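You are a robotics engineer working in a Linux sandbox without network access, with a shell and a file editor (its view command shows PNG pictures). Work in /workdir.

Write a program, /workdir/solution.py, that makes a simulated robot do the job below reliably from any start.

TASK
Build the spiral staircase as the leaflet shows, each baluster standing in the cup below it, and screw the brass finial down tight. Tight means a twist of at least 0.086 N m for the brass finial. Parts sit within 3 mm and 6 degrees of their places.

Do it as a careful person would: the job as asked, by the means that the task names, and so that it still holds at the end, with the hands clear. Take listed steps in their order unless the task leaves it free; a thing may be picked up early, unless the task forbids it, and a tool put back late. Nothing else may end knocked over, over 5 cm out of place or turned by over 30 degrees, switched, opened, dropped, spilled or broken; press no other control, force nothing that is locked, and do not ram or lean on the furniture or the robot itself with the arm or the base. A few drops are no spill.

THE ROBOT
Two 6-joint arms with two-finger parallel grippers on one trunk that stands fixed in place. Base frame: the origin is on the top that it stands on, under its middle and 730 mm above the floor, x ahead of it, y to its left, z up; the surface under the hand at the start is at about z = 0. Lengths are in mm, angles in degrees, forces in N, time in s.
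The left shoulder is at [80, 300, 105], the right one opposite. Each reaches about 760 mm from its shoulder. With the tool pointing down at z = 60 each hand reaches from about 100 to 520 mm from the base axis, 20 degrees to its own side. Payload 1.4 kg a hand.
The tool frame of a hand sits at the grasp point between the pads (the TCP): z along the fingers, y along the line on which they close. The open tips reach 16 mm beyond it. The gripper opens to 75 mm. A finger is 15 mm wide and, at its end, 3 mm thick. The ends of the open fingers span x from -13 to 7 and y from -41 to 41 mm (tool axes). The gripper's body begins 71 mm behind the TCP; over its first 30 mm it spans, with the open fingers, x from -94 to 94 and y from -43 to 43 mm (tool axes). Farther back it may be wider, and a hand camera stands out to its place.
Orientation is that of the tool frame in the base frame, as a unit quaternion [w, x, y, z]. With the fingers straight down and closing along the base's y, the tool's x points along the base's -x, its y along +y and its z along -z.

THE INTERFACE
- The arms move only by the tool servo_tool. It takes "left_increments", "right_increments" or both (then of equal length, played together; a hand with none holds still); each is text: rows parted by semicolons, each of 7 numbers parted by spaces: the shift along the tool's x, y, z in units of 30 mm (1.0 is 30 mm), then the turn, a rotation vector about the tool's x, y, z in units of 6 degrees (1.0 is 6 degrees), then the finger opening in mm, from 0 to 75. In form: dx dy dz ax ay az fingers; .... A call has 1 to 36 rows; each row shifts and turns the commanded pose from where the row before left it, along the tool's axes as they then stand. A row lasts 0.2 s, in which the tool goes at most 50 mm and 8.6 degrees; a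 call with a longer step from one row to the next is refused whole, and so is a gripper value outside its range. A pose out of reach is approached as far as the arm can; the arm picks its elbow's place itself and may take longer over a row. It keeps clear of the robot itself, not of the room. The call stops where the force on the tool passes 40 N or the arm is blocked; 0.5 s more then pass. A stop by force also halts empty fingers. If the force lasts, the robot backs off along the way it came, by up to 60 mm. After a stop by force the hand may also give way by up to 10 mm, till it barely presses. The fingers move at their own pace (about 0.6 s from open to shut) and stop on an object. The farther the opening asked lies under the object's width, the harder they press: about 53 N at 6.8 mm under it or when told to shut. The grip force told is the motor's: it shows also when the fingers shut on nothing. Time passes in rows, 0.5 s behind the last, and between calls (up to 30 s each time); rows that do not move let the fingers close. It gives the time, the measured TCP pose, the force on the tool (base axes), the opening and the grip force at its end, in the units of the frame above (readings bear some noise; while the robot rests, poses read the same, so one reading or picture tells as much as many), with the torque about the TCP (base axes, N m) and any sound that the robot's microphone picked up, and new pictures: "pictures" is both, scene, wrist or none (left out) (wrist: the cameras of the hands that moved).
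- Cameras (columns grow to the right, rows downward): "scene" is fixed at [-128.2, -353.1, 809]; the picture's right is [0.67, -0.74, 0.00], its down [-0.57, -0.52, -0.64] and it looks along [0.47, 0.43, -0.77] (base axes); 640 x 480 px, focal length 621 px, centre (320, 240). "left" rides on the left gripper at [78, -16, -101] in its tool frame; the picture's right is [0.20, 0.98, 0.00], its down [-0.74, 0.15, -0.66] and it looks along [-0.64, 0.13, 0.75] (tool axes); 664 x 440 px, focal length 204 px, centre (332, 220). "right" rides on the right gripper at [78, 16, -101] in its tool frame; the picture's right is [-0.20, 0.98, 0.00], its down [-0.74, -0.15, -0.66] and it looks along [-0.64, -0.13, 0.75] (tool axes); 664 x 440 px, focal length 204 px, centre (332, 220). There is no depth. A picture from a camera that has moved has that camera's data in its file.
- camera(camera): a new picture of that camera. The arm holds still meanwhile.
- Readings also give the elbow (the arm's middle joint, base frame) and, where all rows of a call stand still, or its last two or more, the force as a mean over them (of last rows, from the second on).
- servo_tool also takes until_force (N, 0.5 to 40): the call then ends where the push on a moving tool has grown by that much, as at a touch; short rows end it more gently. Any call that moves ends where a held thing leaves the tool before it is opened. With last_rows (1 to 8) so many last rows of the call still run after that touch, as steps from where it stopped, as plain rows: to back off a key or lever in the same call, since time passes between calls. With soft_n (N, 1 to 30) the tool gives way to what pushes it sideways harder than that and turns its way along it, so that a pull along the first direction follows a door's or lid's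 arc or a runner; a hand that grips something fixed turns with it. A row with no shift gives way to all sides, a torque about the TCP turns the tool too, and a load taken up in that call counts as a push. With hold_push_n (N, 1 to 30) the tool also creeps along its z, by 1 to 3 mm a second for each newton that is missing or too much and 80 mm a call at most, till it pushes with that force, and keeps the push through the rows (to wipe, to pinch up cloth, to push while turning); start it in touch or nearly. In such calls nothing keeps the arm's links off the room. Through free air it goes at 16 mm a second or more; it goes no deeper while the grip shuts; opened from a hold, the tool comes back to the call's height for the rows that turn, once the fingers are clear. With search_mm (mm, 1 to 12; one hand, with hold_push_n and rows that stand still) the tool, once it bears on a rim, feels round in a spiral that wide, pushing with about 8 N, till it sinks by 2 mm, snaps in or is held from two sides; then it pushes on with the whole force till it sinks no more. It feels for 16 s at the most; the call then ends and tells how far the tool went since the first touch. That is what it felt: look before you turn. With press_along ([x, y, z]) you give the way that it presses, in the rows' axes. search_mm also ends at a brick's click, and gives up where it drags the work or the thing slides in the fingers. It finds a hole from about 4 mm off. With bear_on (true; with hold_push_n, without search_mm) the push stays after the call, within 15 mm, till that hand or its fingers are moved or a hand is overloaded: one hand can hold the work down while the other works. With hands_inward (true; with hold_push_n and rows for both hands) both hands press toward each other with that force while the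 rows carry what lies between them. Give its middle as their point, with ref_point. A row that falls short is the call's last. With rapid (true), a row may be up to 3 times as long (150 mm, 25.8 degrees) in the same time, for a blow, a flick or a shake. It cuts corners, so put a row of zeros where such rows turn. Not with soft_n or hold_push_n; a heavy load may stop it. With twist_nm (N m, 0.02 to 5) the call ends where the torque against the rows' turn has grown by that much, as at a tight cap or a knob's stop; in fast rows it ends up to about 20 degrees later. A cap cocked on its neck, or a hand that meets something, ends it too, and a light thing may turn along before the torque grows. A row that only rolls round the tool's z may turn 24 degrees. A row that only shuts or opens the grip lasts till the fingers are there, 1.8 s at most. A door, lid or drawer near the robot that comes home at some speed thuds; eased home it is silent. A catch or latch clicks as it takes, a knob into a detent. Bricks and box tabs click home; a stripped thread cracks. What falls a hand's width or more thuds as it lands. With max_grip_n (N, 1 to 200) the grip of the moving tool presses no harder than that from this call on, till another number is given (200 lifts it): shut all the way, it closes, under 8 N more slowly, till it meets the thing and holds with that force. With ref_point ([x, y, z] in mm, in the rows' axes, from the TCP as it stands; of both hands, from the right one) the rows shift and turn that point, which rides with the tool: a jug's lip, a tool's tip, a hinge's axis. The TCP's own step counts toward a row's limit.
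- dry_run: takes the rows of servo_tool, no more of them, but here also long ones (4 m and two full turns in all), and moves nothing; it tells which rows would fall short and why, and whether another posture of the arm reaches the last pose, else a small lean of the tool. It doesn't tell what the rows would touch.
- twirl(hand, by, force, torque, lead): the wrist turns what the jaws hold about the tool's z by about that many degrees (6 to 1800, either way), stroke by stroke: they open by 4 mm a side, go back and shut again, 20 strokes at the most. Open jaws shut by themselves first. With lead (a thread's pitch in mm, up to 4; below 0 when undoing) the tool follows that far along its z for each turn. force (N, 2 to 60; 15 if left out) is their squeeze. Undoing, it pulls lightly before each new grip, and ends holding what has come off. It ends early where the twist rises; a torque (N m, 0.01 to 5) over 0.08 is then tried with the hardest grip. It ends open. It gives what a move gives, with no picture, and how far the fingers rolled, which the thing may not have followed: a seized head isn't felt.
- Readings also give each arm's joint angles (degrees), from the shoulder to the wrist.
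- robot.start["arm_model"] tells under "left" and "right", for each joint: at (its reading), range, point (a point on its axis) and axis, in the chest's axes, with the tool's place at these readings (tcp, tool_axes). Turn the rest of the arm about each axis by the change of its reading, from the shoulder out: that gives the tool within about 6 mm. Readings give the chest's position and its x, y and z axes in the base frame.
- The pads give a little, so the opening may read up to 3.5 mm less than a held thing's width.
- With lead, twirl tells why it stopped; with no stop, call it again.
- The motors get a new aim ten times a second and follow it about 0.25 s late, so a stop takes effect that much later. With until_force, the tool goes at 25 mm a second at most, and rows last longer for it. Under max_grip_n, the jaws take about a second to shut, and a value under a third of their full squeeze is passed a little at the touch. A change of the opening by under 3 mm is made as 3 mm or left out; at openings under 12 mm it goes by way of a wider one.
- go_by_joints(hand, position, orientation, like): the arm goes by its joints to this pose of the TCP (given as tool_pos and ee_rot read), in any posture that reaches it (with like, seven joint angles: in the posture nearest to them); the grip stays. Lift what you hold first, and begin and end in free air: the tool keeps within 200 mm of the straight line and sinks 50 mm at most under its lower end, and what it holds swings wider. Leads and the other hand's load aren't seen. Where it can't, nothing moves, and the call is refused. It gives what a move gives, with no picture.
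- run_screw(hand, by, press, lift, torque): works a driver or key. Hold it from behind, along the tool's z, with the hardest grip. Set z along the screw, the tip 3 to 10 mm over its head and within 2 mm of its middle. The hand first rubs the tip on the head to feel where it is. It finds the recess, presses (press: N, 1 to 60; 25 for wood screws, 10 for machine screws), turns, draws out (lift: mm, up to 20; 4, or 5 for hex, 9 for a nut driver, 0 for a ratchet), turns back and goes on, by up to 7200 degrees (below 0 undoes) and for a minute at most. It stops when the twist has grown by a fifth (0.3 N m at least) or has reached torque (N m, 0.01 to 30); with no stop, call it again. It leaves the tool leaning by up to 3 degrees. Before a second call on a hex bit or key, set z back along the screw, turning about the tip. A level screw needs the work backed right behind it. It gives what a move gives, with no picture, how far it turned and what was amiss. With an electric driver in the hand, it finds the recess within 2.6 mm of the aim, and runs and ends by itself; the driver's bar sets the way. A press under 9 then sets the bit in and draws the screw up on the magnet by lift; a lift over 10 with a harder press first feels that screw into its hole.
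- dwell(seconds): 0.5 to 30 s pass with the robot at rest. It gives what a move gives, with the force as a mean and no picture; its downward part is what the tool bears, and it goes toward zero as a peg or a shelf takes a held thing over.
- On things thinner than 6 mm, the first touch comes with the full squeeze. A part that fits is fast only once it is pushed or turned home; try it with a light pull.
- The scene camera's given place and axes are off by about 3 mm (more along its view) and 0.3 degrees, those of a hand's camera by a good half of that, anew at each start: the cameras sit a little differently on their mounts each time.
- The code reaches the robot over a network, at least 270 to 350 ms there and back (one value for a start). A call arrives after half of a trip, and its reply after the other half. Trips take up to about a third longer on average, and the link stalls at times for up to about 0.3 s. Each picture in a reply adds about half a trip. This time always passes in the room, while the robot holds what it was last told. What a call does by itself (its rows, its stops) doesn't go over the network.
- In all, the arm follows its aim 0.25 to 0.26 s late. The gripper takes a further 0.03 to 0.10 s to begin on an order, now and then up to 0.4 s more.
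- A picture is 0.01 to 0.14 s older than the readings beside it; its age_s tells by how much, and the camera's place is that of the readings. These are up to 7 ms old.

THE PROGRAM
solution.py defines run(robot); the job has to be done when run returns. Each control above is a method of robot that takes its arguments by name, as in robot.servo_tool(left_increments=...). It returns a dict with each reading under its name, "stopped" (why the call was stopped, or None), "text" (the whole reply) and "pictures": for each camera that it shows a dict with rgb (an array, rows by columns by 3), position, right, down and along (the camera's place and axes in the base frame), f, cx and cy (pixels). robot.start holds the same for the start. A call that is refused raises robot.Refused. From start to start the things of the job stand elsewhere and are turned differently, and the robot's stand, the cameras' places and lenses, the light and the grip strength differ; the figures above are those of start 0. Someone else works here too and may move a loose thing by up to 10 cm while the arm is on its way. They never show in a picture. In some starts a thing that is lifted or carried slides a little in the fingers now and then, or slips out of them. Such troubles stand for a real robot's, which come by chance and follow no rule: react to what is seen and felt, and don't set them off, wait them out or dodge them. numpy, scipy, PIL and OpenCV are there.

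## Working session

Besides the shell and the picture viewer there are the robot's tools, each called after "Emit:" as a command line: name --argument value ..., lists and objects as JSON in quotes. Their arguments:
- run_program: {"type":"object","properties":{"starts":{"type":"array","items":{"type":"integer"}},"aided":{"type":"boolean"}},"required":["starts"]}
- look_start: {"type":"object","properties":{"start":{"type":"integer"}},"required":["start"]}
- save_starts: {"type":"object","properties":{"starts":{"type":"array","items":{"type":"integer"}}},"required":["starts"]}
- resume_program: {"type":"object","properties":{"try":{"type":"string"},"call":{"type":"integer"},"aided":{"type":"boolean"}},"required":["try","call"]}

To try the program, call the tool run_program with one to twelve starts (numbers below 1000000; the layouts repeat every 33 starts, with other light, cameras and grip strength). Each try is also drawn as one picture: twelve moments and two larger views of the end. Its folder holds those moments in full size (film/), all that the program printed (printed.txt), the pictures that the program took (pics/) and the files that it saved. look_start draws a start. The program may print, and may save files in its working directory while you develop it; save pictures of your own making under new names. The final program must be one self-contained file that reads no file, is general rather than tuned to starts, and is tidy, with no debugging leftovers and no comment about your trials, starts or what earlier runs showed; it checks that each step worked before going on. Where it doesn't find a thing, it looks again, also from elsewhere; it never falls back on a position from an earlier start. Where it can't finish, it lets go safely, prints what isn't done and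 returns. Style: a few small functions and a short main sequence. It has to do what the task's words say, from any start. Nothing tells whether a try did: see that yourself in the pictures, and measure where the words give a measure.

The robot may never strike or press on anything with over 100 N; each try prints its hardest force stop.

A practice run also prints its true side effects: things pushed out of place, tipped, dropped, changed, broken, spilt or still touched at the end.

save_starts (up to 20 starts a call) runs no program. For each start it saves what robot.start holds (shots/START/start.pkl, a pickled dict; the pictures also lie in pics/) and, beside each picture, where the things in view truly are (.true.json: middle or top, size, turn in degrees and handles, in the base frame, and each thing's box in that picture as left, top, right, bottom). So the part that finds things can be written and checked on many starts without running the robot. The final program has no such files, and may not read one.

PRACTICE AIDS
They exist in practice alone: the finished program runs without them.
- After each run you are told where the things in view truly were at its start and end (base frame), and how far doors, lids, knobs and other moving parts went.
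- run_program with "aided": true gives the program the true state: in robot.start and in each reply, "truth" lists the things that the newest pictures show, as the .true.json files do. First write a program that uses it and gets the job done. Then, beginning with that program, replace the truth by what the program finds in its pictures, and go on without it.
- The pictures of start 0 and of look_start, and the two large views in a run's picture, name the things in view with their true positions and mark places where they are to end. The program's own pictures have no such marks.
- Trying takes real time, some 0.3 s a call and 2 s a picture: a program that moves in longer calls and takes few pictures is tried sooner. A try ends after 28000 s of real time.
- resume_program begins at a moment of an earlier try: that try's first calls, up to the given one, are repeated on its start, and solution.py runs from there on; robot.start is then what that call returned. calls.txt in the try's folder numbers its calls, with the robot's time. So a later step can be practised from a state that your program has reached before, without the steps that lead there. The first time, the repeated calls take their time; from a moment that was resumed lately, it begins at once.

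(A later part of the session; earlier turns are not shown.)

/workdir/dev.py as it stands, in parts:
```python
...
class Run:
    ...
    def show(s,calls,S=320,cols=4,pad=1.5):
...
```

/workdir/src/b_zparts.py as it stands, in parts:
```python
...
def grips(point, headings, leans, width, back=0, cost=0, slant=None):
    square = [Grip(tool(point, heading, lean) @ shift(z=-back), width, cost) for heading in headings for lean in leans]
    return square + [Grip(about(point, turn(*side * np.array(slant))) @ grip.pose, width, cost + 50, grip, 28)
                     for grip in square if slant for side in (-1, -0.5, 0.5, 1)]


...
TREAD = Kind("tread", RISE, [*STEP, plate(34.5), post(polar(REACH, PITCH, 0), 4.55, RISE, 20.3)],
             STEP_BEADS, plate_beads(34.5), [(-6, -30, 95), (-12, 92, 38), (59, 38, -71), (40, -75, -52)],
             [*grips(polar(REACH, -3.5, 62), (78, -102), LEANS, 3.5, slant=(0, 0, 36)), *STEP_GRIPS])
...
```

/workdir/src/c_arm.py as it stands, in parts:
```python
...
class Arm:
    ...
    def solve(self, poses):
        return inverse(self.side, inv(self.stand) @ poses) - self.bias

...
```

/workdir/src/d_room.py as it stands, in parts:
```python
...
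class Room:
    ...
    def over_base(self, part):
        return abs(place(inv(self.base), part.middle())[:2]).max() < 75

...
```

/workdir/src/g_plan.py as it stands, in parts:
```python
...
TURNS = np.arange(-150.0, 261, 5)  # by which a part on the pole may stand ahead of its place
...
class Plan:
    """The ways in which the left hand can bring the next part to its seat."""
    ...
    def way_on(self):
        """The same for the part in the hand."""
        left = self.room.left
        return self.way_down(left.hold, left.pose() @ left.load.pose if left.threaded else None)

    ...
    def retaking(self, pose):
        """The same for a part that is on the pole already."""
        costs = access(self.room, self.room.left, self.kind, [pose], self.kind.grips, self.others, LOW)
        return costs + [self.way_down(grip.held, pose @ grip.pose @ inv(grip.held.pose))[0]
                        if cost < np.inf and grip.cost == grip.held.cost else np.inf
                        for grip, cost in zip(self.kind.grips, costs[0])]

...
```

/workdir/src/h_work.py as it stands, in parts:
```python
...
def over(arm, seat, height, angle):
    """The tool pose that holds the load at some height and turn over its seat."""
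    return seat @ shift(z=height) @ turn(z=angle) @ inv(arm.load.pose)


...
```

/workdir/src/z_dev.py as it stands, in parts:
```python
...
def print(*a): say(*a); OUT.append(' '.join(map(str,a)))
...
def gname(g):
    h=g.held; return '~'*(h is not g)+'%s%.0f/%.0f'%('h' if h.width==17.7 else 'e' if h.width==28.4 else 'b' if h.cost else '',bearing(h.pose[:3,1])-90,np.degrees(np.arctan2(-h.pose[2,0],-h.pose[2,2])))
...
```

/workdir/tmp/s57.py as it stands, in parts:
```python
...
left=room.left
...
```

```bash
cd /workdir && cat src/g_plan.py
```

```text
# ---------------------------------------------------------------- choosing grips and ways

MARGINS = (3, 1, -1, -3, -9)  # the least comfort allowed; the narrower ones only where nothing else is possible
STANDOFF = 36.0  # how far from a grip the hand begins and ends
LIFT, HOVER, LOW = 45.0, 12.0, 7.0  # heights of a held part over the table, over an entry and over its seat
USELESS = 3000  # the cost of laying a part where the left hand cannot take it
TURNS = np.arange(-150.0, 261, 5)  # by which a part on the pole may stand ahead of its place


def without(parts, part):
    return [other for other in parts if other is not part]


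def strain(comfort, margin):
    """The cost of a comfort: infinite where it is less than the margin."""
    cost = (np.maximum(14 - comfort, 0) / 2.5) ** 2 + 10 * np.maximum(3 - comfort, 0)
    return np.where(comfort > margin, cost, np.inf)


@lru_cache(maxsize=None)
def fits_round(kind, grip):
    """Whether the open hand gets to a grip without touching the part itself."""
    poses = np.array([backed(grip.pose, d) for d in np.linspace(0, STANDOFF, 4)])
    return hand_gaps(kind.beads, poses, grip.opening).min() > 2.5


def access(room, arm, kind, poses, choices, others, lift=LIFT):
    """The cost of getting to a part and lifting it, for each of its poses and each of some grips."""
    costs = np.full((len(poses), len(choices)), np.inf)
    for opening in {grip.opening for grip in choices}:
        same = np.array([grip.opening == opening and (grip is arm.hold or fits_round(kind, grip)) for grip in choices])
        tools = np.array(poses)[:, None] @ np.array([grip.pose for grip in choices])[same]
        way_in = [backed(tools, distance) for distance in np.linspace(0, STANDOFF, 4)]
        coming = room.comfort(arm, way_in, opening=opening, parts=others)
        going = room.comfort(arm, [shift(z=h) @ tools for h in (lift / 2, lift)], opening=opening - 10, parts=others)
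        costs[:, same] = strain(np.vstack([coming, going]).min(0), room.margin)
    return costs + [grip.cost + 15 * room.failures[grip] for grip in choices]


def standing(seat, pose):
    """How a part stands to its seat: how far off the axis, how high, and by how much it is turned."""
    local = inv(seat) @ pose
    return norm(local[:2, 3]), local[2, 3], wrap(bearing(local[:3, 0]) - 80) + 80


class Plan:
    """The ways in which the left hand can bring the next part to its seat."""

    def __init__(self, room, kind, others):
        self.room, self.kind, self.others, self.grids = room, kind, others, {}
        self.seat, self.entry = room.next_seat(kind)
        self.grips = [grip for grip in kind.grips if grip.held is grip]
        self.release = self.releasing(self.grips)
        # The cost of seating a part that rests at each turn. After trouble, a round one comes from another side.
        whim = 8 * room.left.mishaps * (1 + np.cos(TURNS / 20 + room.dice.uniform(0, 7)))
        self.remaining = whim if kind.round else np.where(TURNS, np.inf, 0)
        for here in np.flatnonzero((TURNS >= 10) & (TURNS <= 200) & (not kind.round)):
            way = np.arange(here, np.argmin(abs(TURNS)) - 1, -1)
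            costs = self.release[here] + np.maximum.accumulate(self.release[way]) + self.remaining[way, None]
            self.remaining[here] = costs.min() + 35

    def releasing(self, grips):
        """The cost of letting go at the seat, for each turn and each grip. The camera has to see under a round part."""
        left, seats = self.room.left, self.seat @ joint_turns(2, TURNS)
        costs = access(self.room, left, self.kind, seats, grips, self.others, LOW)
        if self.kind is NEWEL:
            eyes = (seats[:, None] @ np.array([grip.pose for grip in grips]) @ left.mount)[..., :3, 3]
            sight = np.pad(np.linspace(eyes, self.seat[:3, 3], 20, axis=2), [(0, 0)] * 3 + [(0, 1)])
            hiding = np.vstack([MAST, *(part.beads() for part in self.room.loose if part.kind is not NEWEL)])
            costs += 3 * np.maximum(18 - bead_gaps(sight, hiding), 0)
        return np.where([self.kind.round and grip.pose[2, 0] > 0 for grip in grips], np.inf, costs)

    def threaded(self, pose):
        """Whether a part in this pose is on the pole or in its socket."""
        off, height, _ = standing(self.seat, pose)
        return off < 5.5 and height < self.entry - 2 and pose[2, 2] > 0.98

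    def grid(self, grip):
        """The (height, turn) steps through which a grip can carry the part, and the strain of each."""
        heights = np.linspace(LOW, self.entry + HOVER, round(self.entry / 12) + 2)
        steps = np.stack(np.meshgrid(heights, TURNS, indexing="ij"), -1).reshape(-1, 2)
        if not self.kind.round:  # low down, the rail has to stay ahead of the baluster before it
            steps = steps[(abs(steps[:, 1] - 103) < 100) | (steps[:, 0] > 62) | (steps == [LOW, 0]).all(1)]
        poses = self.seat @ joint_turns(2, steps[:, 1])
        poses[:, :3, 3] += steps[:, :1] * self.seat[:3, 2]
        comfort = self.room.comfort(self.room.left, poses @ grip.pose, opening=grip.opening - 10, parts=self.others)
        strains = strain(comfort, self.room.margin)
        return steps[strains < np.inf], strains[strains < np.inf]

    def way_down(self, grip, pose=None):
        """The cost and the steps of the best way to just over the seat: from a pose on the pole, or from the entry."""
        release = self.release[:, self.grips.index(grip)] if grip in self.grips else self.releasing([grip])[:, 0]
        endings = self.remaining + release
        if endings.min() == np.inf:
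            return np.inf, None
        steps, strains = self.grids[grip] = self.grids.get(grip) or self.grid(grip)
        first = steps[:, 0] > self.entry + HOVER - 1
        if pose is not None:
            _, height, angle = standing(self.seat, pose)
            first = (abs(steps - [max(height, LOW), 0 if height < 20 and -25 < angle < 0 else angle]) < [7, 3]).all(1)
            endings = np.where((TURNS > max(angle - 10, 0)) & (height < 20 and not self.kind.round), np.inf, endings)
        if not first.any():
            return np.inf, None
        apart = abs(steps[:, None] - steps) / [12, 5]
        lengths = (apart < 1.4).all(2) * (norm(apart, axis=2) * (1 + strains) / 10 + (first * strains)[:, None])
        lengths, before, _ = dijkstra(lengths, indices=np.flatnonzero(first), return_predecessors=True, min_only=True)
        costs = np.where(steps[:, 0] == LOW, lengths + endings[np.searchsorted(TURNS, steps[:, 1])], np.inf)
        return costs.min(), steps[trail(before, costs.argmin())]

    @lru_cache(maxsize=200)
    def placing(self, grip):
        return self.way_down(grip)[0]

    def way_on(self):
        """The same for the part in the hand."""
        left = self.room.left
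        return self.way_down(left.hold, left.pose() @ left.load.pose if left.threaded else None)

    def possible(self):
        return any(self.placing(grip) < np.inf for grip in self.grips)

    def taking(self, poses, others, dead_end=np.inf):
        """The cost of the whole step for each pose of a loose part and each of its grips."""
        costs = access(self.room, self.room.left, self.kind, poses, self.kind.grips, others)
        costs[:, [grip.held is not grip and not self.kind.round for grip in self.kind.grips]] = np.inf
        return costs + [min(self.placing(grip.held), dead_end) if column.min() < np.inf else 0
                        for grip, column in zip(self.kind.grips, costs.T)]

    def retaking(self, pose):
        """The same for a part that is on the pole already."""
        costs = access(self.room, self.room.left, self.kind, [pose], self.kind.grips, self.others, LOW)
        return costs + [self.way_down(grip.held, pose @ grip.pose @ inv(grip.held.pose))[0]
                        if cost < np.inf and grip.cost == grip.held.cost else np.inf
                        for grip, cost in zip(self.kind.grips, costs[0])]

    def best_pick(self, parts):
        """The loose part to take next and the grip for it, or None."""
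        costs = np.vstack([self.retaking(part.pose) if self.threaded(part.pose)
                           else self.taking([part.pose], without(self.others, part)) for part in parts])
        part, grip = np.unravel_index(costs.argmin(), costs.shape)
        return (parts[part], self.kind.grips[grip]) if costs.min() < np.inf else None

    def best_restaging(self, parts):
        """Arm, part, grip and new resting pose of the best way to put a part within the left hand's means, or None."""
        options = []
        for arm, part in product(self.room.arms, parts):
            others, fallen = without(self.others, part), part.side() > 1
            cornered = self.room.margin < MARGINS[0] and not self.kind.round
            choices = self.kind.grips + SPARE_GRIPS * (fallen or cornered)
            costs = access(self.room, arm, self.kind, [part.pose], choices, others)[0]
            best = np.argsort(costs)[:min(80 if fallen else 12, (costs < np.inf).sum())]
            choices = [choices[i] for i in best]
            options += [(*self.best_place(arm, choices, costs[best], others, side * fallen), arm, part)
                        for side in range(1, part.side() + 1)]
        cost, grip, pose, arm, part = min(options, key=lambda option: option[0])
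        return (arm, part, grip, pose) if cost < USELESS else None

    def best_place(self, arm, choices, first_costs, others, side=0):
        """Cost, grip and pose for laying a part down, if need be a little tilted; a fallen one on the given side."""
        kind, best = self.kind, (np.inf, None, None)
        spots = free_spots(self.room, arm, others)[:8 if side else 24] if choices else ()
        for tried, (tilt, spot) in enumerate(product((0, 0.2, 0.2), spots)):
            if best[0] < (np.inf if tilt else min(first_costs) + 15 * (tried - 1)):
                break
            rest = kind.resting(kind.rests[side or 1][2, :3] + self.room.dice.normal(0, tilt, 3))
            rest = shift(*-place(rest, kind.skeleton[:, :3]).mean(0)[:2]) @ rest
            poses = shift(*spot) @ joint_turns(2, np.arange(0, 360, 20)) @ rest
            costs = access(self.room, arm, kind, poses, [grip.held for grip in choices], others) + first_costs
            poses, costs = poses[costs.min(1) < np.inf], costs[costs.min(1) < np.inf]
            if len(poses):
                next_costs = self.taking(poses, others, 300 + 200 * side)
                costs += next_costs.min(1, initial=400 + 200 * side if side else USELESS)[:, None]
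                costs += self.room.dice.uniform(0, 90 * (side > 1), (len(poses), 1))
                pose, grip = np.unravel_index(costs.argmin(), costs.shape)
                best = min(best, (costs.min() + 300 * tilt, choices[grip], poses[pose]), key=lambda option: option[0])
        return best


def free_spots(room, arm, others):
    """Places on the table that an arm reaches: first those just in front of the robot, and of those the roomiest."""
    spots = np.array([(x, y, 0) for x in (130, 170, 250, 330) for y in range(-200, 641, 40)], float)
    beads = np.c_[spots + [0, 0, 40], np.full(len(spots), 55)][:, None]
    gaps = np.min([bead_gaps(beads, np.vstack([MAST, *(part.beads() for part in others)])),
                   *(plane_gaps(beads, wall) for wall in room.walls),
                   norm(spots - room.left.root, axis=1) - 170, 600 - norm(spots - arm.root, axis=1)], 0)
    return spots[gaps > 0][np.argsort(1000 * (spots[:, 0] > 200)[gaps > 0] - gaps[gaps > 0])]
```

```bash
cd /workdir && export OMP_NUM_THREADS=1 && cat tmp/s57.py | cut -c1-200; grep -n "def \|^class " dev.py | cut -c1-160; cat > tmp/s128.py <<'E'
exec(open('dev.py').read())
R=Run('048_start128')
for call in (284,314,326,364,414,497):
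    room=R.room(call); plan=Plan(room,TREAD,[p for p in room.parts if not (p in room.loose and room.over_base(p))])
    if room.left.load:
        c,way=plan.way_on(); print(call,c,way.round().astype(int).tolist())
    else:
        part=[p for p in room.loose if room.over_base(p)][0]
        c=plan.retaking(part.pose)[0]; print(call,[(gname(TREAD.grips[i]),round(c[i])) for i in np.argsort(c)[:6] if c[i]<np.inf])
print({int(t):round(r) for t,r in zip(TURNS,plan.remaining) if r<np.inf})
E
python tmp/s128.py 2>&1 | cut -c1-900
```

```text
import sys; A=sys.argv[1:]; sys.argv=sys.argv[:1]
exec(open('tmp/plan.py').read())
R=Run(A[0]); room=R.room(int(A[1])); kind=NEWEL
print('base',room.base[:3,3],bearing(room.base[:3,0]),'walls',[np.array(w).round(1).tolist() for w in room.walls[:2]])
left=room.left
for room.margin in MARGINS:
    plan=Plan(room,kind,room.parts)
    print('margin',room.margin,'placing',[(gname(g),round(plan.placing(g))) for g in plan.grips if plan.placing(g)<np.inf])
    if left.load: print('  hold',gname(left.hold),plan.way_on()[0])
    for p in room.loose:
        if p.kind is kind:
            c=access(room,left,kind,[p.pose],kind.grips,without(room.parts,p))[0]
            print('  access',[(gname(g),round(x)) for g,x in zip(kind.grips,c) if x<np.inf][:20])
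            print('  taking',plan.taking([p.pose],without(room.parts,p)).min())
5:def truth(s): 
7:def tile(view,marks,S=400,box=None,label='',pad=1.25,gamma=.7):
21:def sheet(tiles,cols=4,name='/workdir/tmp/a.png'):
25:def contour(view,shape,pose,others=()): return place(pose,outline(view.eye,shape,pose,[*others,*view.hand])[0])
27:def logs(run):
32:def ortho(view,x0=-100,x1=750,y0=-400,y1=850,res=1.,z=0):
38:def views(s):
43:class Run:
45:    def __init__(s,name):
47:    def pic(s,n):
49:    def view(s,n):
51:    def room(s,n=None):
56:    def views(s,room,lo=0,hi=None):
61:    def show(s,calls,S=320,cols=4,pad=1.5):
284 138.2965188706442 [[165, 190], [154, 190], [142, 190], [131, 190], [120, 190], [109, 190], [97, 190], [86, 190], [75, 190], [63, 190], [52, 190], [41, 190], [30, 190], [18, 190], [7, 190]]
Traceback (most recent call last):
  File "/workdir/tmp/s128.py", line 9, in <module>
    c=plan.retaking(part.pose)[0]; print(call,[(gname(TREAD.grips[i]),round(c[i])) for i in np.argsort(c)[:6] if c[i]<np.inf])
                                                ^^^^^
NameError: name 'gname' is not defined
```

```bash
cd /workdir && cat src/c_arm.py; sed -n 1,154p src/b_zparts.py
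```

```text
# ---------------------------------------------------------------- arms

FRICTION = np.array([0.45, 0.75, 1.0, 1.1, 0.7, 0.7])  # degrees by which each joint trails its command
SHAKE = FRICTION * [1, 1, -1, 1, 1, 1]


def shaken(path, strength=1.2):
    """A path with a light shake, which keeps the joints from sticking."""
    return [*(joints + strength * (-1) ** (i // 2) * SHAKE for i, joints in enumerate(path)), path[-1]]


class Arm:
    """One arm. Poses are true ones: `bias` corrects the joint readings, `stand` the place of its foot."""

    def __init__(self, robot, name):
        self.robot, self.name, self.side = robot, name, 1 if name == "left" else -1
        self.root = np.array([60, 300 * self.side, 0])
        self.reply, self.opening, self.mishaps = robot.start, 75.0, 0
        self.threaded = False  # whether what it holds is on the pole or in its socket
        self.load = self.hold = None  # the part in the hand, with its pose in the tool's frame, and the grip on it
        self.grasp = np.eye(4)  # that pose as it was first measured
        self.bias, self.stand, self.droop = np.zeros(6), np.eye(4), np.zeros(6)
        self.aim = self.sent = self.reading()
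        self.mount = self.given_mount = inv(self.pose()) @ camera_pose(robot.start["pictures"][name])

    def reading(self):
        return np.delete(self.reply[self.name + "_joint angles"], 2)

    def width(self):
        return self.reply[self.name + "_opening"]

    def holding(self):
        return self.hold is not None and max(2, self.hold.width - 4) < self.width() < self.hold.width + 4

    def rehold(self):
        """Counts the grip as a new one if the part has turned in the fingers."""
        if self.load and norm(rotation(self.hold.pose @ self.load.pose)) > 5:
            self.hold = Grip(inv(self.load.pose), self.hold.width, self.hold.cost)

    def frames(self, joints):
        return [self.stand @ frame for frame in links(self.side, joints + self.bias)]

    def pose(self):
        return self.frames(self.reading())[-1]

    def goal(self):
        return self.frames(self.aim)[-1]

    def lag(self):
        """By how much the tool stays above its goal."""
        return (self.pose() - self.goal())[2, 3]

    def tips(self, pose):
        """How high the fingertips are at a tool pose."""
        return place(pose, hand_solids(self.opening)[0].corners)[:, 2].min()

    def solve(self, poses):
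        return inverse(self.side, inv(self.stand) @ poses) - self.bias

    def anchor(self):
        """Ties the robot's commanded pose to the aim kept here."""
        sent = np.clip(self.aim, LOWEST + 0.5, HIGHEST - 0.5)
        pose = forward(self.side, sent)
        with suppress(self.robot.Refused):
            self.reply = self.robot.go_by_joints(hand=self.name, position=pose[:3, 3].tolist(),
                                                 orientation=quaternion_of(pose))
            self.sent, self.droop = sent, np.zeros(6)

    def follow(self, path, **options):
        """Moves through joint positions, one to a row unless they lie too far apart for that."""
        stops = np.clip(np.array(path) - self.droop, LOWEST + 0.5, HIGHEST - 0.5)
        stops = [stop for start, end in zip([self.sent, *stops], stops) for stop in self.swing(start, end, 49, 8.5)]
        for first in range(0, len(stops), 36):
            sent = stops[first:first + 36]
            poses = forward(self.side, [self.sent, *sent])
            rows = [[*step[:3, 3] / 30, *rotation(step) / 6, self.opening] for step in inv(poses[:-1]) @ poses[1:]]
            text = ";".join(" ".join(f"{value:.6f}" for value in row) for row in rows)
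            try:
                self.reply = self.robot.servo_tool(**{self.name + "_increments": text}, **options)
            except self.robot.Refused as refusal:
                raise Trouble(f"the {self.name} arm refuses a move: {refusal}") from refusal
            self.aim, self.sent = sent[-1] + self.droop, sent[-1]
            if self.reply["stopped"] or any("reach" in key for key in self.reply):
                self.aim = self.sent = self.reading()
                raise Trouble(f"the {self.name} arm was stopped: {self.reply['stopped'] or 'out of reach'}")
            if self.load and not self.holding():
                raise Trouble(f"the {self.load.kind.name} has slipped from the {self.name} hand")

    def swing(self, start, end, step=35.0, angle=7.0):
        """The rows of a straight way in joint space."""
        for count in range(1, 200):
            path = np.linspace(start, end, count + 1)
            poses = forward(self.side, path)
            if all(norm(move[:3, 3]) <= step and norm(rotation(move)) <= angle for move in inv(poses[:-1]) @ poses[1:]):
                break
        return list(path[1:])

    def checked(self, path):
        if slack(np.array(path)).min() < -1.5:
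            raise Trouble(f"the {self.name} arm cannot reach a pose")
        return list(path)

    def rows(self, poses):
        return self.checked(self.solve(poses))

    def line(self, pose, step=10.0, angle=4.0):
        """The rows of a straight way in space."""
        return self.rows(between(self.goal(), pose, step, angle))

    def settle(self, path=(), strength=1.5):
        """Follows the path, then frees the joints from their friction with a fading shake."""
        end = path[-1] if len(path) else self.aim
        sizes = np.repeat(np.linspace(strength, 0.6, 6) * (-1) ** np.arange(6), 2)
        self.follow([*path, *(end + size * SHAKE for size in sizes), end])

    def tremble(self, path, strength=1.2):
        self.settle(shaken(path, strength), strength)

    def trim(self, tolerance=2.0):
        """Makes up for the sag of the joints, in free air."""
        for _ in range(2):
            if norm((self.pose() - self.goal())[:3, 3]) > tolerance:
                self.droop = np.clip(self.droop + 0.7 * (self.reading() - self.aim), -1.5, 1.5)
                self.settle()

    def reach(self, pose, tolerance=2.0):
        """Goes straight to a pose through free air."""
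        start = self.goal()
        self.settle(self.line(pose))
        if norm((self.pose() - pose)[:3, 3]) > 16:
            self.settle(self.line(start))
            raise Trouble(f"something is in the way of the {self.name} hand")
        self.trim(tolerance)

    def grip(self, opening, force=200):
        self.opening = opening
        self.follow([self.aim], max_grip_n=force)

    def look(self):
        view = View(self.robot.camera(camera=self.name)["pictures"][self.name])
        view.arm, view.joints, view.opening = self, self.reading(), round(self.width())
        return self.place_view(view)

    def place_view(self, view):
        pose = self.frames(view.joints)[-1]
        view.pose, view.hand = pose @ self.mount, [(hand_solids(view.opening), pose)]
        return view


def calibrate(arm, sightings, bases):
    """Corrects an arm's model by its (joints, base in the camera, index into bases) sightings.

    The first pose of the base stays as it is. Gives the others refined, and how badly it all agrees."""
    joints, seen, indices = (np.array(column) for column in zip(*sightings))
    doubt = np.r_[np.repeat([2.5, 1.5, 0.2, 20, 1], [6, 3, 3, 3, 2]), np.tile([30, 30, 2, 1, 1, 10], len(bases) - 1)]

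    def apply(x):
        arm.bias, arm.mount = x[:6].copy(), arm.given_mount @ shift(*x[6:9]) @ turn(*x[9:12])
        arm.stand = shift(*x[12:15]) @ about(arm.root, turn(*x[15:17]))
        refined = [base @ shift(*by[:3]) @ turn(*by[3:]) for base, by in zip(bases[1:], x[17:].reshape(-1, 6))]
        return np.array([bases[0], *refined])

    def misses(x):
        poses = apply(x)[indices] @ inv(arm.mount @ seen)
        return np.r_[np.ravel(arm.solve(poses) - joints) / 0.15, x / doubt]

    fit = least_squares(misses, 0 * doubt, loss="soft_l1", x_scale=doubt, max_nfev=40)
    return list(apply(fit.x)), fit.cost


# ---------------------------------------------------------------- the parts (origin: bottom of the bore) and the hand

REACH, RISE, PITCH = 61.0, 17.0, 30.0  # from the pole to a baluster; height and angle from one tread to the next
KNOB, RAIL_END = (REACH, 0, 70.6), (55.8, -24.7, 57.1)
LANDING_POSTS = (0, 26.8, 53.6, 80.6)
FIRST_CUP, SOCKET = -75.0, -108.0  # bearings on the base


def plate(last):
    angles = np.linspace(-4, last, 6)
    return Solid([(polar(68, a, z), polar(2, a, z)) for a in angles for z in (13, RISE)])


def baluster(angle):
    foot = polar(REACH, angle, 0)
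    return [post(foot, 1.73, RISE, 72), ball(foot + [0, 0, 73.4], 2.4, GREEN)]


def string(start, end, radius, spacing=7):
    """Beads (x, y, z, radius) along a line."""
    count = round(norm(np.subtract(end, start)) / spacing) + 1
    return np.c_[np.linspace(start, end, count), np.full(count, radius)]


def plate_beads(last):
    return [*((*polar(r, a, 15), 6) for r in (30, 47, 62) for a in np.linspace(8, last - 5, round(r * last / 700))),
            *((*polar(18, a, 15), 3) for a in np.linspace(0, last - 4, 5))]


class Grip:
    """A way to take a part: the tool's pose in the part's frame, the part's width there, and how unwelcome it is.

    Once the fingers have closed it counts as its `held` grip: a slanted one turns the part, and a round part has
    no front."""

    def __init__(self, pose, width, cost, held=None, play=16):
        self.pose, self.width, self.cost, self.held, self.opening = pose, width, cost, held or self, round(width + play)


def grips(point, headings, leans, width, back=0, cost=0, slant=None):
    square = [Grip(tool(point, heading, lean) @ shift(z=-back), width, cost) for heading in headings for lean in leans]
    return square + [Grip(about(point, turn(*side * np.array(slant))) @ grip.pose, width, cost + 50, grip, 28)
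                     for grip in square if slant for side in (-1, -0.5, 0.5, 1)]


def round_grips(height, width, leans, back=0):
    """The grips on a round part: from all sides as it stands, and from above as it lies."""
    standing, tips_on_table = grips((0, 0, height), [0], leans, width, back), 15.3 - width / 2
    return [*standing, *(Grip(turn(z=a) @ grip.pose, width, 0, grip) for grip in standing for a in range(20, 360, 20)),
            *grips((0, 0, height), [0], range(60, 136, 15), width, tips_on_table, 10, slant=(36, 0, 0)),
            *grips((0, 0, height), [180], range(-135, -44, 15), width, tips_on_table, 20, slant=(36, 0, 0))]


class Kind:
    """A sort of part: solids for fitting its outline, beads for finding it and for keeping clear of it.

    ups: the directions that may point up as it lies on the table, the handiest first."""

    def __init__(self, name, height, solids, beads, more_beads=(), ups=((-1, 0, 0),), grips=(), holder=(), crown=()):
        self.name, self.height, self.solids, self.colour, self.grips = name, height, solids, solids[0].colour, grips
        self.skeleton, self.beads = np.vstack(beads), np.vstack([*beads, *more_beads])
        self.corners = np.vstack([solid.corners for solid in solids])
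        self.at_rest, self.seated = [*solids, *holder], [*solids, *crown]  # with what shows close by, before and after
        self.round = not self.beads[:, :2].any()
        self.share = 0.55 if self.colour == BRASS else 0.62  # of its outline that has to show for it to count as found
        self.proud = 7.0 if self.colour == BRASS else 0.0  # how far over its seat it stands until it is screwed down
        self.rests = [self.resting(np.array(up, float)) for up in [(0, 0, 1), *ups]]

    def resting(self, up):
        """The pose in which it lies on the table with a direction up and its first bead over the origin."""
        pose = upright(up)
        return shift(*-place(pose, self.beads[0])[:2], -place(pose, self.corners)[:, 2].min()) @ pose


STEP = [post((0, 0, 0), 8.85, 0, RISE), box((8, 54.9), (-1.5, 1.5), (1.3, 13), GREEN),
        post((REACH, 0, 0), 1.73, 1.5, 13), bar(KNOB, RAIL_END, 1.46), *baluster(0)]
STEP_BEADS = [(0, 0, 8.5, 10.5), string((18, 0, 6), (48, 0, 6), 5, 10),
              string((REACH, 0, 24), (REACH, 0, 73), 2.5), string(KNOB, RAIL_END, 2)[1:]]
STEP_GRIPS = [*grips((REACH, 0, 34), range(-200, -34, 15), (50, 58, 68), 3.5, back=10, cost=15),
              *grips((0, 0, 11), (*range(-30, 61, 15), *range(150, 241, 15)), (-20, 0, 20, 40, 56, 62), 17.7,
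                     back=9, cost=15)]
SPARE_GRIPS = [*grips((58.4, -12.4, 60), (-12, 168), range(-20, 61, 10), 28.4, cost=30),  # for a fallen or cornered one
               *(grip for z in (40, 52) for side in (1, -1)
                 for grip in grips((REACH, 0, z), range(0, 360, 15), side * np.r_[38, 30:151:15], 3.5,
                                   back=10, cost=60))]
RAILS = [(polar(REACH, a, 70.2), polar(REACH, b, 70.2)) for a, b in zip(LANDING_POSTS, LANDING_POSTS[1:])]
LEANS = (40, 50, 60, 70, 35, 20, 5, -10, -25)

TREAD = Kind("tread", RISE, [*STEP, plate(34.5), post(polar(REACH, PITCH, 0), 4.55, RISE, 20.3)],
             STEP_BEADS, plate_beads(34.5), [(-6, -30, 95), (-12, 92, 38), (59, 38, -71), (40, -75, -52)],
             [*grips(polar(REACH, -3.5, 62), (78, -102), LEANS, 3.5, slant=(0, 0, 36)), *STEP_GRIPS])
LANDING = Kind("landing", RISE, [*STEP, plate(86), *(bar(*ends, 1.46) for ends in RAILS),
                                 *(solid for angle in LANDING_POSTS[1:] for solid in baluster(angle))],
               [*STEP_BEADS, *(string(*ends, 2)[1:-1] for ends in RAILS),
                *(string(polar(REACH, a, 24), polar(REACH, a, 73), 2.5) for a in LANDING_POSTS[1:])],
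               plate_beads(86), [(-5, -19, 98), (-12, 92, 38), (98, -20, -7), (-84, -53, -8), (59, 46, -67)],
               [*grips(polar(REACH, 77, 62), (157, -23), LEANS, 3.5, slant=(0, 0, 36)),
                *(grip for a in LANDING_POSTS[:3] for grip in grips(polar(59.5, a, 62), (a + 90, a - 90), LEANS, 6)),
                *STEP_GRIPS])
SLEEVE = Kind("sleeve", 56, [post((0, 0, 0), 6.5, 0, 56)], [string((0, 0, 6), (0, 0, 51), 7)],
              grips=round_grips(42, 13, (40, 50, 20)), crown=[post((0, 0, 0), 2.8, 56, 68, BRASS)])
NEWEL = Kind("newel post", 68,
             [post((0, 0, 0), 3.45, 10, 57), post((0, 0, 0), 2.45, 0, 10), ball((0, 0, 63.3), 4.3, BRASS)],
             [string((0, 0, 16), (0, 0, 58), 4.5)], [(0, 0, 4, 4.5), (0, 0, 65, 5)],
             grips=round_grips(44, 7, (30, 40, 20)), holder=[post((0, 0, 0), 7, -1, 15, None)])
FINIAL = Kind("finial", 34, [post((0, 0, 0), 8.3, 0, 17, BRASS), ball((0, 0, 26.6), 7.4, BRASS)],
              [string((0, 0, 5), (0, 0, 27), 9)],
              grips=[*round_grips(10, 16.6, (45,), 7),
                     *(Grip(turn(y=-90) @ grip.pose, 34, 40)
                       for grip in grips((17, 0, 0), (90, -90), range(-20, 50, 15), 34, 7))])
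BASE = Kind("base", 0, [post(polar(REACH, SOCKET, 0), 6, 0, 10), post(polar(REACH, FIRST_CUP, 0), 4.4, 0, 3.5)],
            [string((0, 0, 0), (0, 0, POLE - 3), 4),
             *(string((x, -66, -12), (x, 66, -12), 15, 22) for x in range(-66, 67, 22))])
ORDER = [NEWEL, *[TREAD] * 7, LANDING, SLEEVE, FINIAL]


class Part:
    """A part and its pose; `lost` if it has to be looked for."""

    def __init__(self, kind, pose, lost=False):
        self.kind, self.pose, self.lost = kind, pose, lost

    def beads(self):
        return place(self.pose, self.kind.beads)

    def middle(self):
        return place(self.pose, self.kind.skeleton[:, :3]).mean(0)

    def side(self):
        """The number of the rest that it lies in: more than 1 if a tread or the landing has fallen over."""
        likeness = [rest[2, :3] @ self.pose[2, :3] for rest in self.kind.rests[1:]]
        return 1 if self.kind.round else 1 + int(np.argmax(likeness))

    def lying(self):
        return self.kind.round and abs(self.pose[2, 2]) < 0.7

    def topple(self):
        """Tips it over its lowest corner into the nearest rest."""
        rest, corners = self.kind.rests[self.side()], place(self.pose, self.kind.corners)
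        self.pose = about(corners[corners[:, 2].argmin()], upright(self.pose[:3, :3] @ rest[2, :3])) @ self.pose
        self.pose[2, 3] = rest[2, 3]


@lru_cache(maxsize=None)
def hand_solids(opening):
    """The fingers and the gripper's body, in the tool's frame."""
    sections = [(16, -6, 0, 3), (-12, -24, 0, 8), (-45, -50, 3, 22), (-71, -72, 3, 25)]
    fingers = [Solid([(x, side * (opening / 2 + y), z) for z, back, inner, outer in sections
                      for x in (back, 7) for y in (inner, outer)]) for side in (1, -1)]
    half = max(45, opening / 2 + 26)
    body = Solid([(x, y, z) for x, front in ((-96, -58), (9, -69)) for y in (-half, half) for z in (front, -97)])
    return [*fingers, body, post((-44, 0, 0), 32, -135, -95, None)]
```

```bash
cd /workdir && export OMP_NUM_THREADS=1 && sed -i "1s/.*/import sys; sys.argv=sys.argv[:1]; exec(open('tmp\/plan.py').read())/" tmp/s128.py && python tmp/s128.py 2>&1 | cut -c1-900; sed -n 43,75p dev.py | cut -c1-260; ls runs/048_start128/pics | sed -n '1,400p' | grep -E "^(32|36|41)" | tr '\n' ' '
```

```text
284 138.2965188706442 [[165, 190], [154, 190], [142, 190], [131, 190], [120, 190], [109, 190], [97, 190], [86, 190], [75, 190], [63, 190], [52, 190], [41, 190], [30, 190], [18, 190], [7, 190]]
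314 [('b-65/50', 99), ('-102/60', 122), ('-102/50', 124), ('-102/5', 124), ('-102/35', 124), ('-102/40', 124)]
Traceback (most recent call last):
  File "/workdir/tmp/s128.py", line 6, in <module>
    c,way=plan.way_on(); print(call,c,way.round().astype(int).tolist())
          ~~~~~~~~~~~^^
  File "/workdir/src/g_plan.py", line 117, in way_on
    return self.way_down(left.hold, left.pose() @ left.load.pose if left.threaded else None)
                                    ~~~~~~~~~^^
  File "/workdir/src/c_arm.py", line 44, in pose
    return self.frames(self.reading())[-1]
                       ~~~~~~~~~~~~^^
  File "/workdir/src/c_arm.py", line 27, in reading
    return np.delete(self.reply[self.name + "_joint angles"], 2)
                     ^^^^^^^^^^
AttributeError: 'Arm' object has no attribute 'reply'
class Run:
    "a run of the dev build: its log and pictures"
    def __init__(s,name):
        s.dir=glob.glob('/workdir/runs/%s'%name)[0]; s.L=pickle.load(open(s.dir+'/log.pkl','rb')); s.V={e['n']:e for e in s.L if e['tag']=='view'}; s.T=[e for e in s.L if e['tag']=='trace']; s.files=dict(zip(list(s.V)[::-1],sorted((f[:-4] for f in glob.glob(s.
    def pic(s,n):
        f=s.files[n]; assert f.endswith(n[1]); p=json.load(open(f+'.json')); p['rgb']=np.array(Image.open(f+'.png').convert('RGB')); return p
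    def view(s,n):
        e=s.V[n]; v=View(s.pic(n),e['pose'],[(hand_solids(e['op']),e['hand'])]); v.n=n; v.joints=e['q']; v.opening=e['op']; return v
    def room(s,n=None):
        e=[e for e in s.L if e['tag']=='state' and (n is None or e['n']>=n)][0]; S=pickle.loads(e['blob']); part=lambda p:p and Part(KINDS[p[0]],p[1],p[2]); room=Room.__new__(Room); room.dice=np.random.default_rng(0); room.restaged=0; room.margin=3; room.failu
        for d in S['arms']:
            a=Arm.__new__(Arm); a.threaded=False; a.mishaps=0; a.__dict__.update(d); a.load=part(d['load']); a.grasp=d.get('grasp',a.load and a.load.pose); a.hold=a.load and (Grip(*d['hold']) if isinstance(d['hold'],tuple) else a.load.kind.grips[d['hold']]); a
        room.left,room.right=room.arms=tuple(arms); room.loose=[part(p) for p in S['loose']]; room.built=[part(p) for p in S['built']]; room.walls=S['walls']; room.mast=MAST; room.n=e['n']; return room
    def views(s,room,lo=0,hi=None):
        out=[]
        for n in s.V:
            if lo<=n[0]<=(room.n if hi is None else hi): v=s.view(n); v.arm=room.arms[n[1]=='right']; out.append(v.arm.place_view(v))
        return out
    def show(s,calls,S=320,cols=4,pad=1.5):
        out=[]
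        for n in [n for n in s.V if n[0] in calls]:
            v=s.view(n); T=[e for e in s.T if e['n']==n][-3:]; M=[]
            for e in T:
                v.pose=e['vpose']; so=[post((0,0,0),2.7,-e['len'],0,BRASS)] if e['kind']=='rod' else KINDS[e['kind']].solids
                M+=[(contour(v,so,e['fit']),RED),(contour(v,so,e['prior'])[::3],CYAN)]
            out.append(tile(v,[(np.vstack([m for m,_ in M]),None),*M],S,label='%d%s %s'%(n[0],n[1][0],' '.join('%.2f'%e['share'] for e in T)),pad=pad) if M else tile(v,[],S,box=(0,-112,664),label=n))
        sheet(out,cols)
320_left.json 320_left.png 322_left.json 322_left.png 324_left.json 324_left.png 362_left.json 362_left.png 368_left.json 368_left.png 416_left.json 416_left.png 
```

```bash
cd /workdir && export OMP_NUM_THREADS=1 && cat > tmp/s128.py <<'E'
import sys; sys.argv=sys.argv[:1]; exec(open('tmp/plan.py').read())
R=Run('048_start128')
for call in (314,326,364,414,497):
    room=R.room(call); plan=Plan(room,TREAD,[p for p in room.parts if not (p in room.loose and room.over_base(p))])
    for a in room.arms: a.reply={a.name+'_joint angles':np.insert(a.aim,2,0),a.name+'_opening':3}
    if room.left.load:
        c,way=plan.way_on(); print(call,c,way.round().astype(int).tolist())
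        q=room.left.solve(np.array([over(room.left,plan.seat,h,a) for h,a in way])); print(q[::4].round())
    else:
        part=[p for p in room.loose if room.over_base(p)][0]
        c=plan.retaking(part.pose)[0]; print(call,[(gname(TREAD.grips[i]),round(c[i])) for i in np.argsort(c)[:6] if c[i]<np.inf])
print({int(t):round(r) for t,r in zip(TURNS,plan.remaining) if r<np.inf})
R.show([319,322,326,365,384,414,447,497],S=380,pad=1.7)
E
python tmp/s128.py 2>&1 | cut -c1-900
```

```text
314 [('b-65/50', 99), ('-102/60', 122), ('-102/50', 124), ('-102/5', 124), ('-102/35', 124), ('-102/40', 124)]
326 81.63036332996114 [[18, 195], [30, 195], [41, 190], [52, 190], [63, 185], [63, 180], [63, 175], [63, 170], [63, 165], [63, 160], [63, 155], [63, 150], [63, 145], [63, 140], [63, 135], [63, 130], [63, 125], [63, 120], [63, 115], [63, 110], [63, 105], [63, 100], [63, 95], [63, 90], [63, 85], [63, 80], [63, 75], [63, 70], [63, 65], [63, 60], [63, 55], [63, 50], [63, 45], [63, 40], [63, 35], [52, 35], [41, 35], [30, 35], [18, 35], [7, 35]]
[[ 46.   9. 101.  77. 141. 105.]
 [ 44.   2.  98.  74. 142.  87.]
 [ 39. -10. 111.  47. 136.  51.]
 [ 32. -16. 118.  30. 119.  24.]
 [ 24. -16. 119.  22.  99.   4.]
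 [ 18. -11. 116.  22.  80. -12.]
 [ 15.  -3. 108.  29.  63. -30.]
 [ 15.   7.  95.  43.  51. -50.]
 [ 16.  19.  78.  66.  44. -75.]
 [ 17.  25.  74.  74.  43. -89.]]
Traceback (most recent call last):
  File "/workdir/tmp/s128.py", line 7, in <module>
    c,way=plan.way_on(); print(call,c,way.round().astype(int).tolist())
                                      ^^^^^^^^^
AttributeError: 'NoneType' object has no attribute 'round'
```

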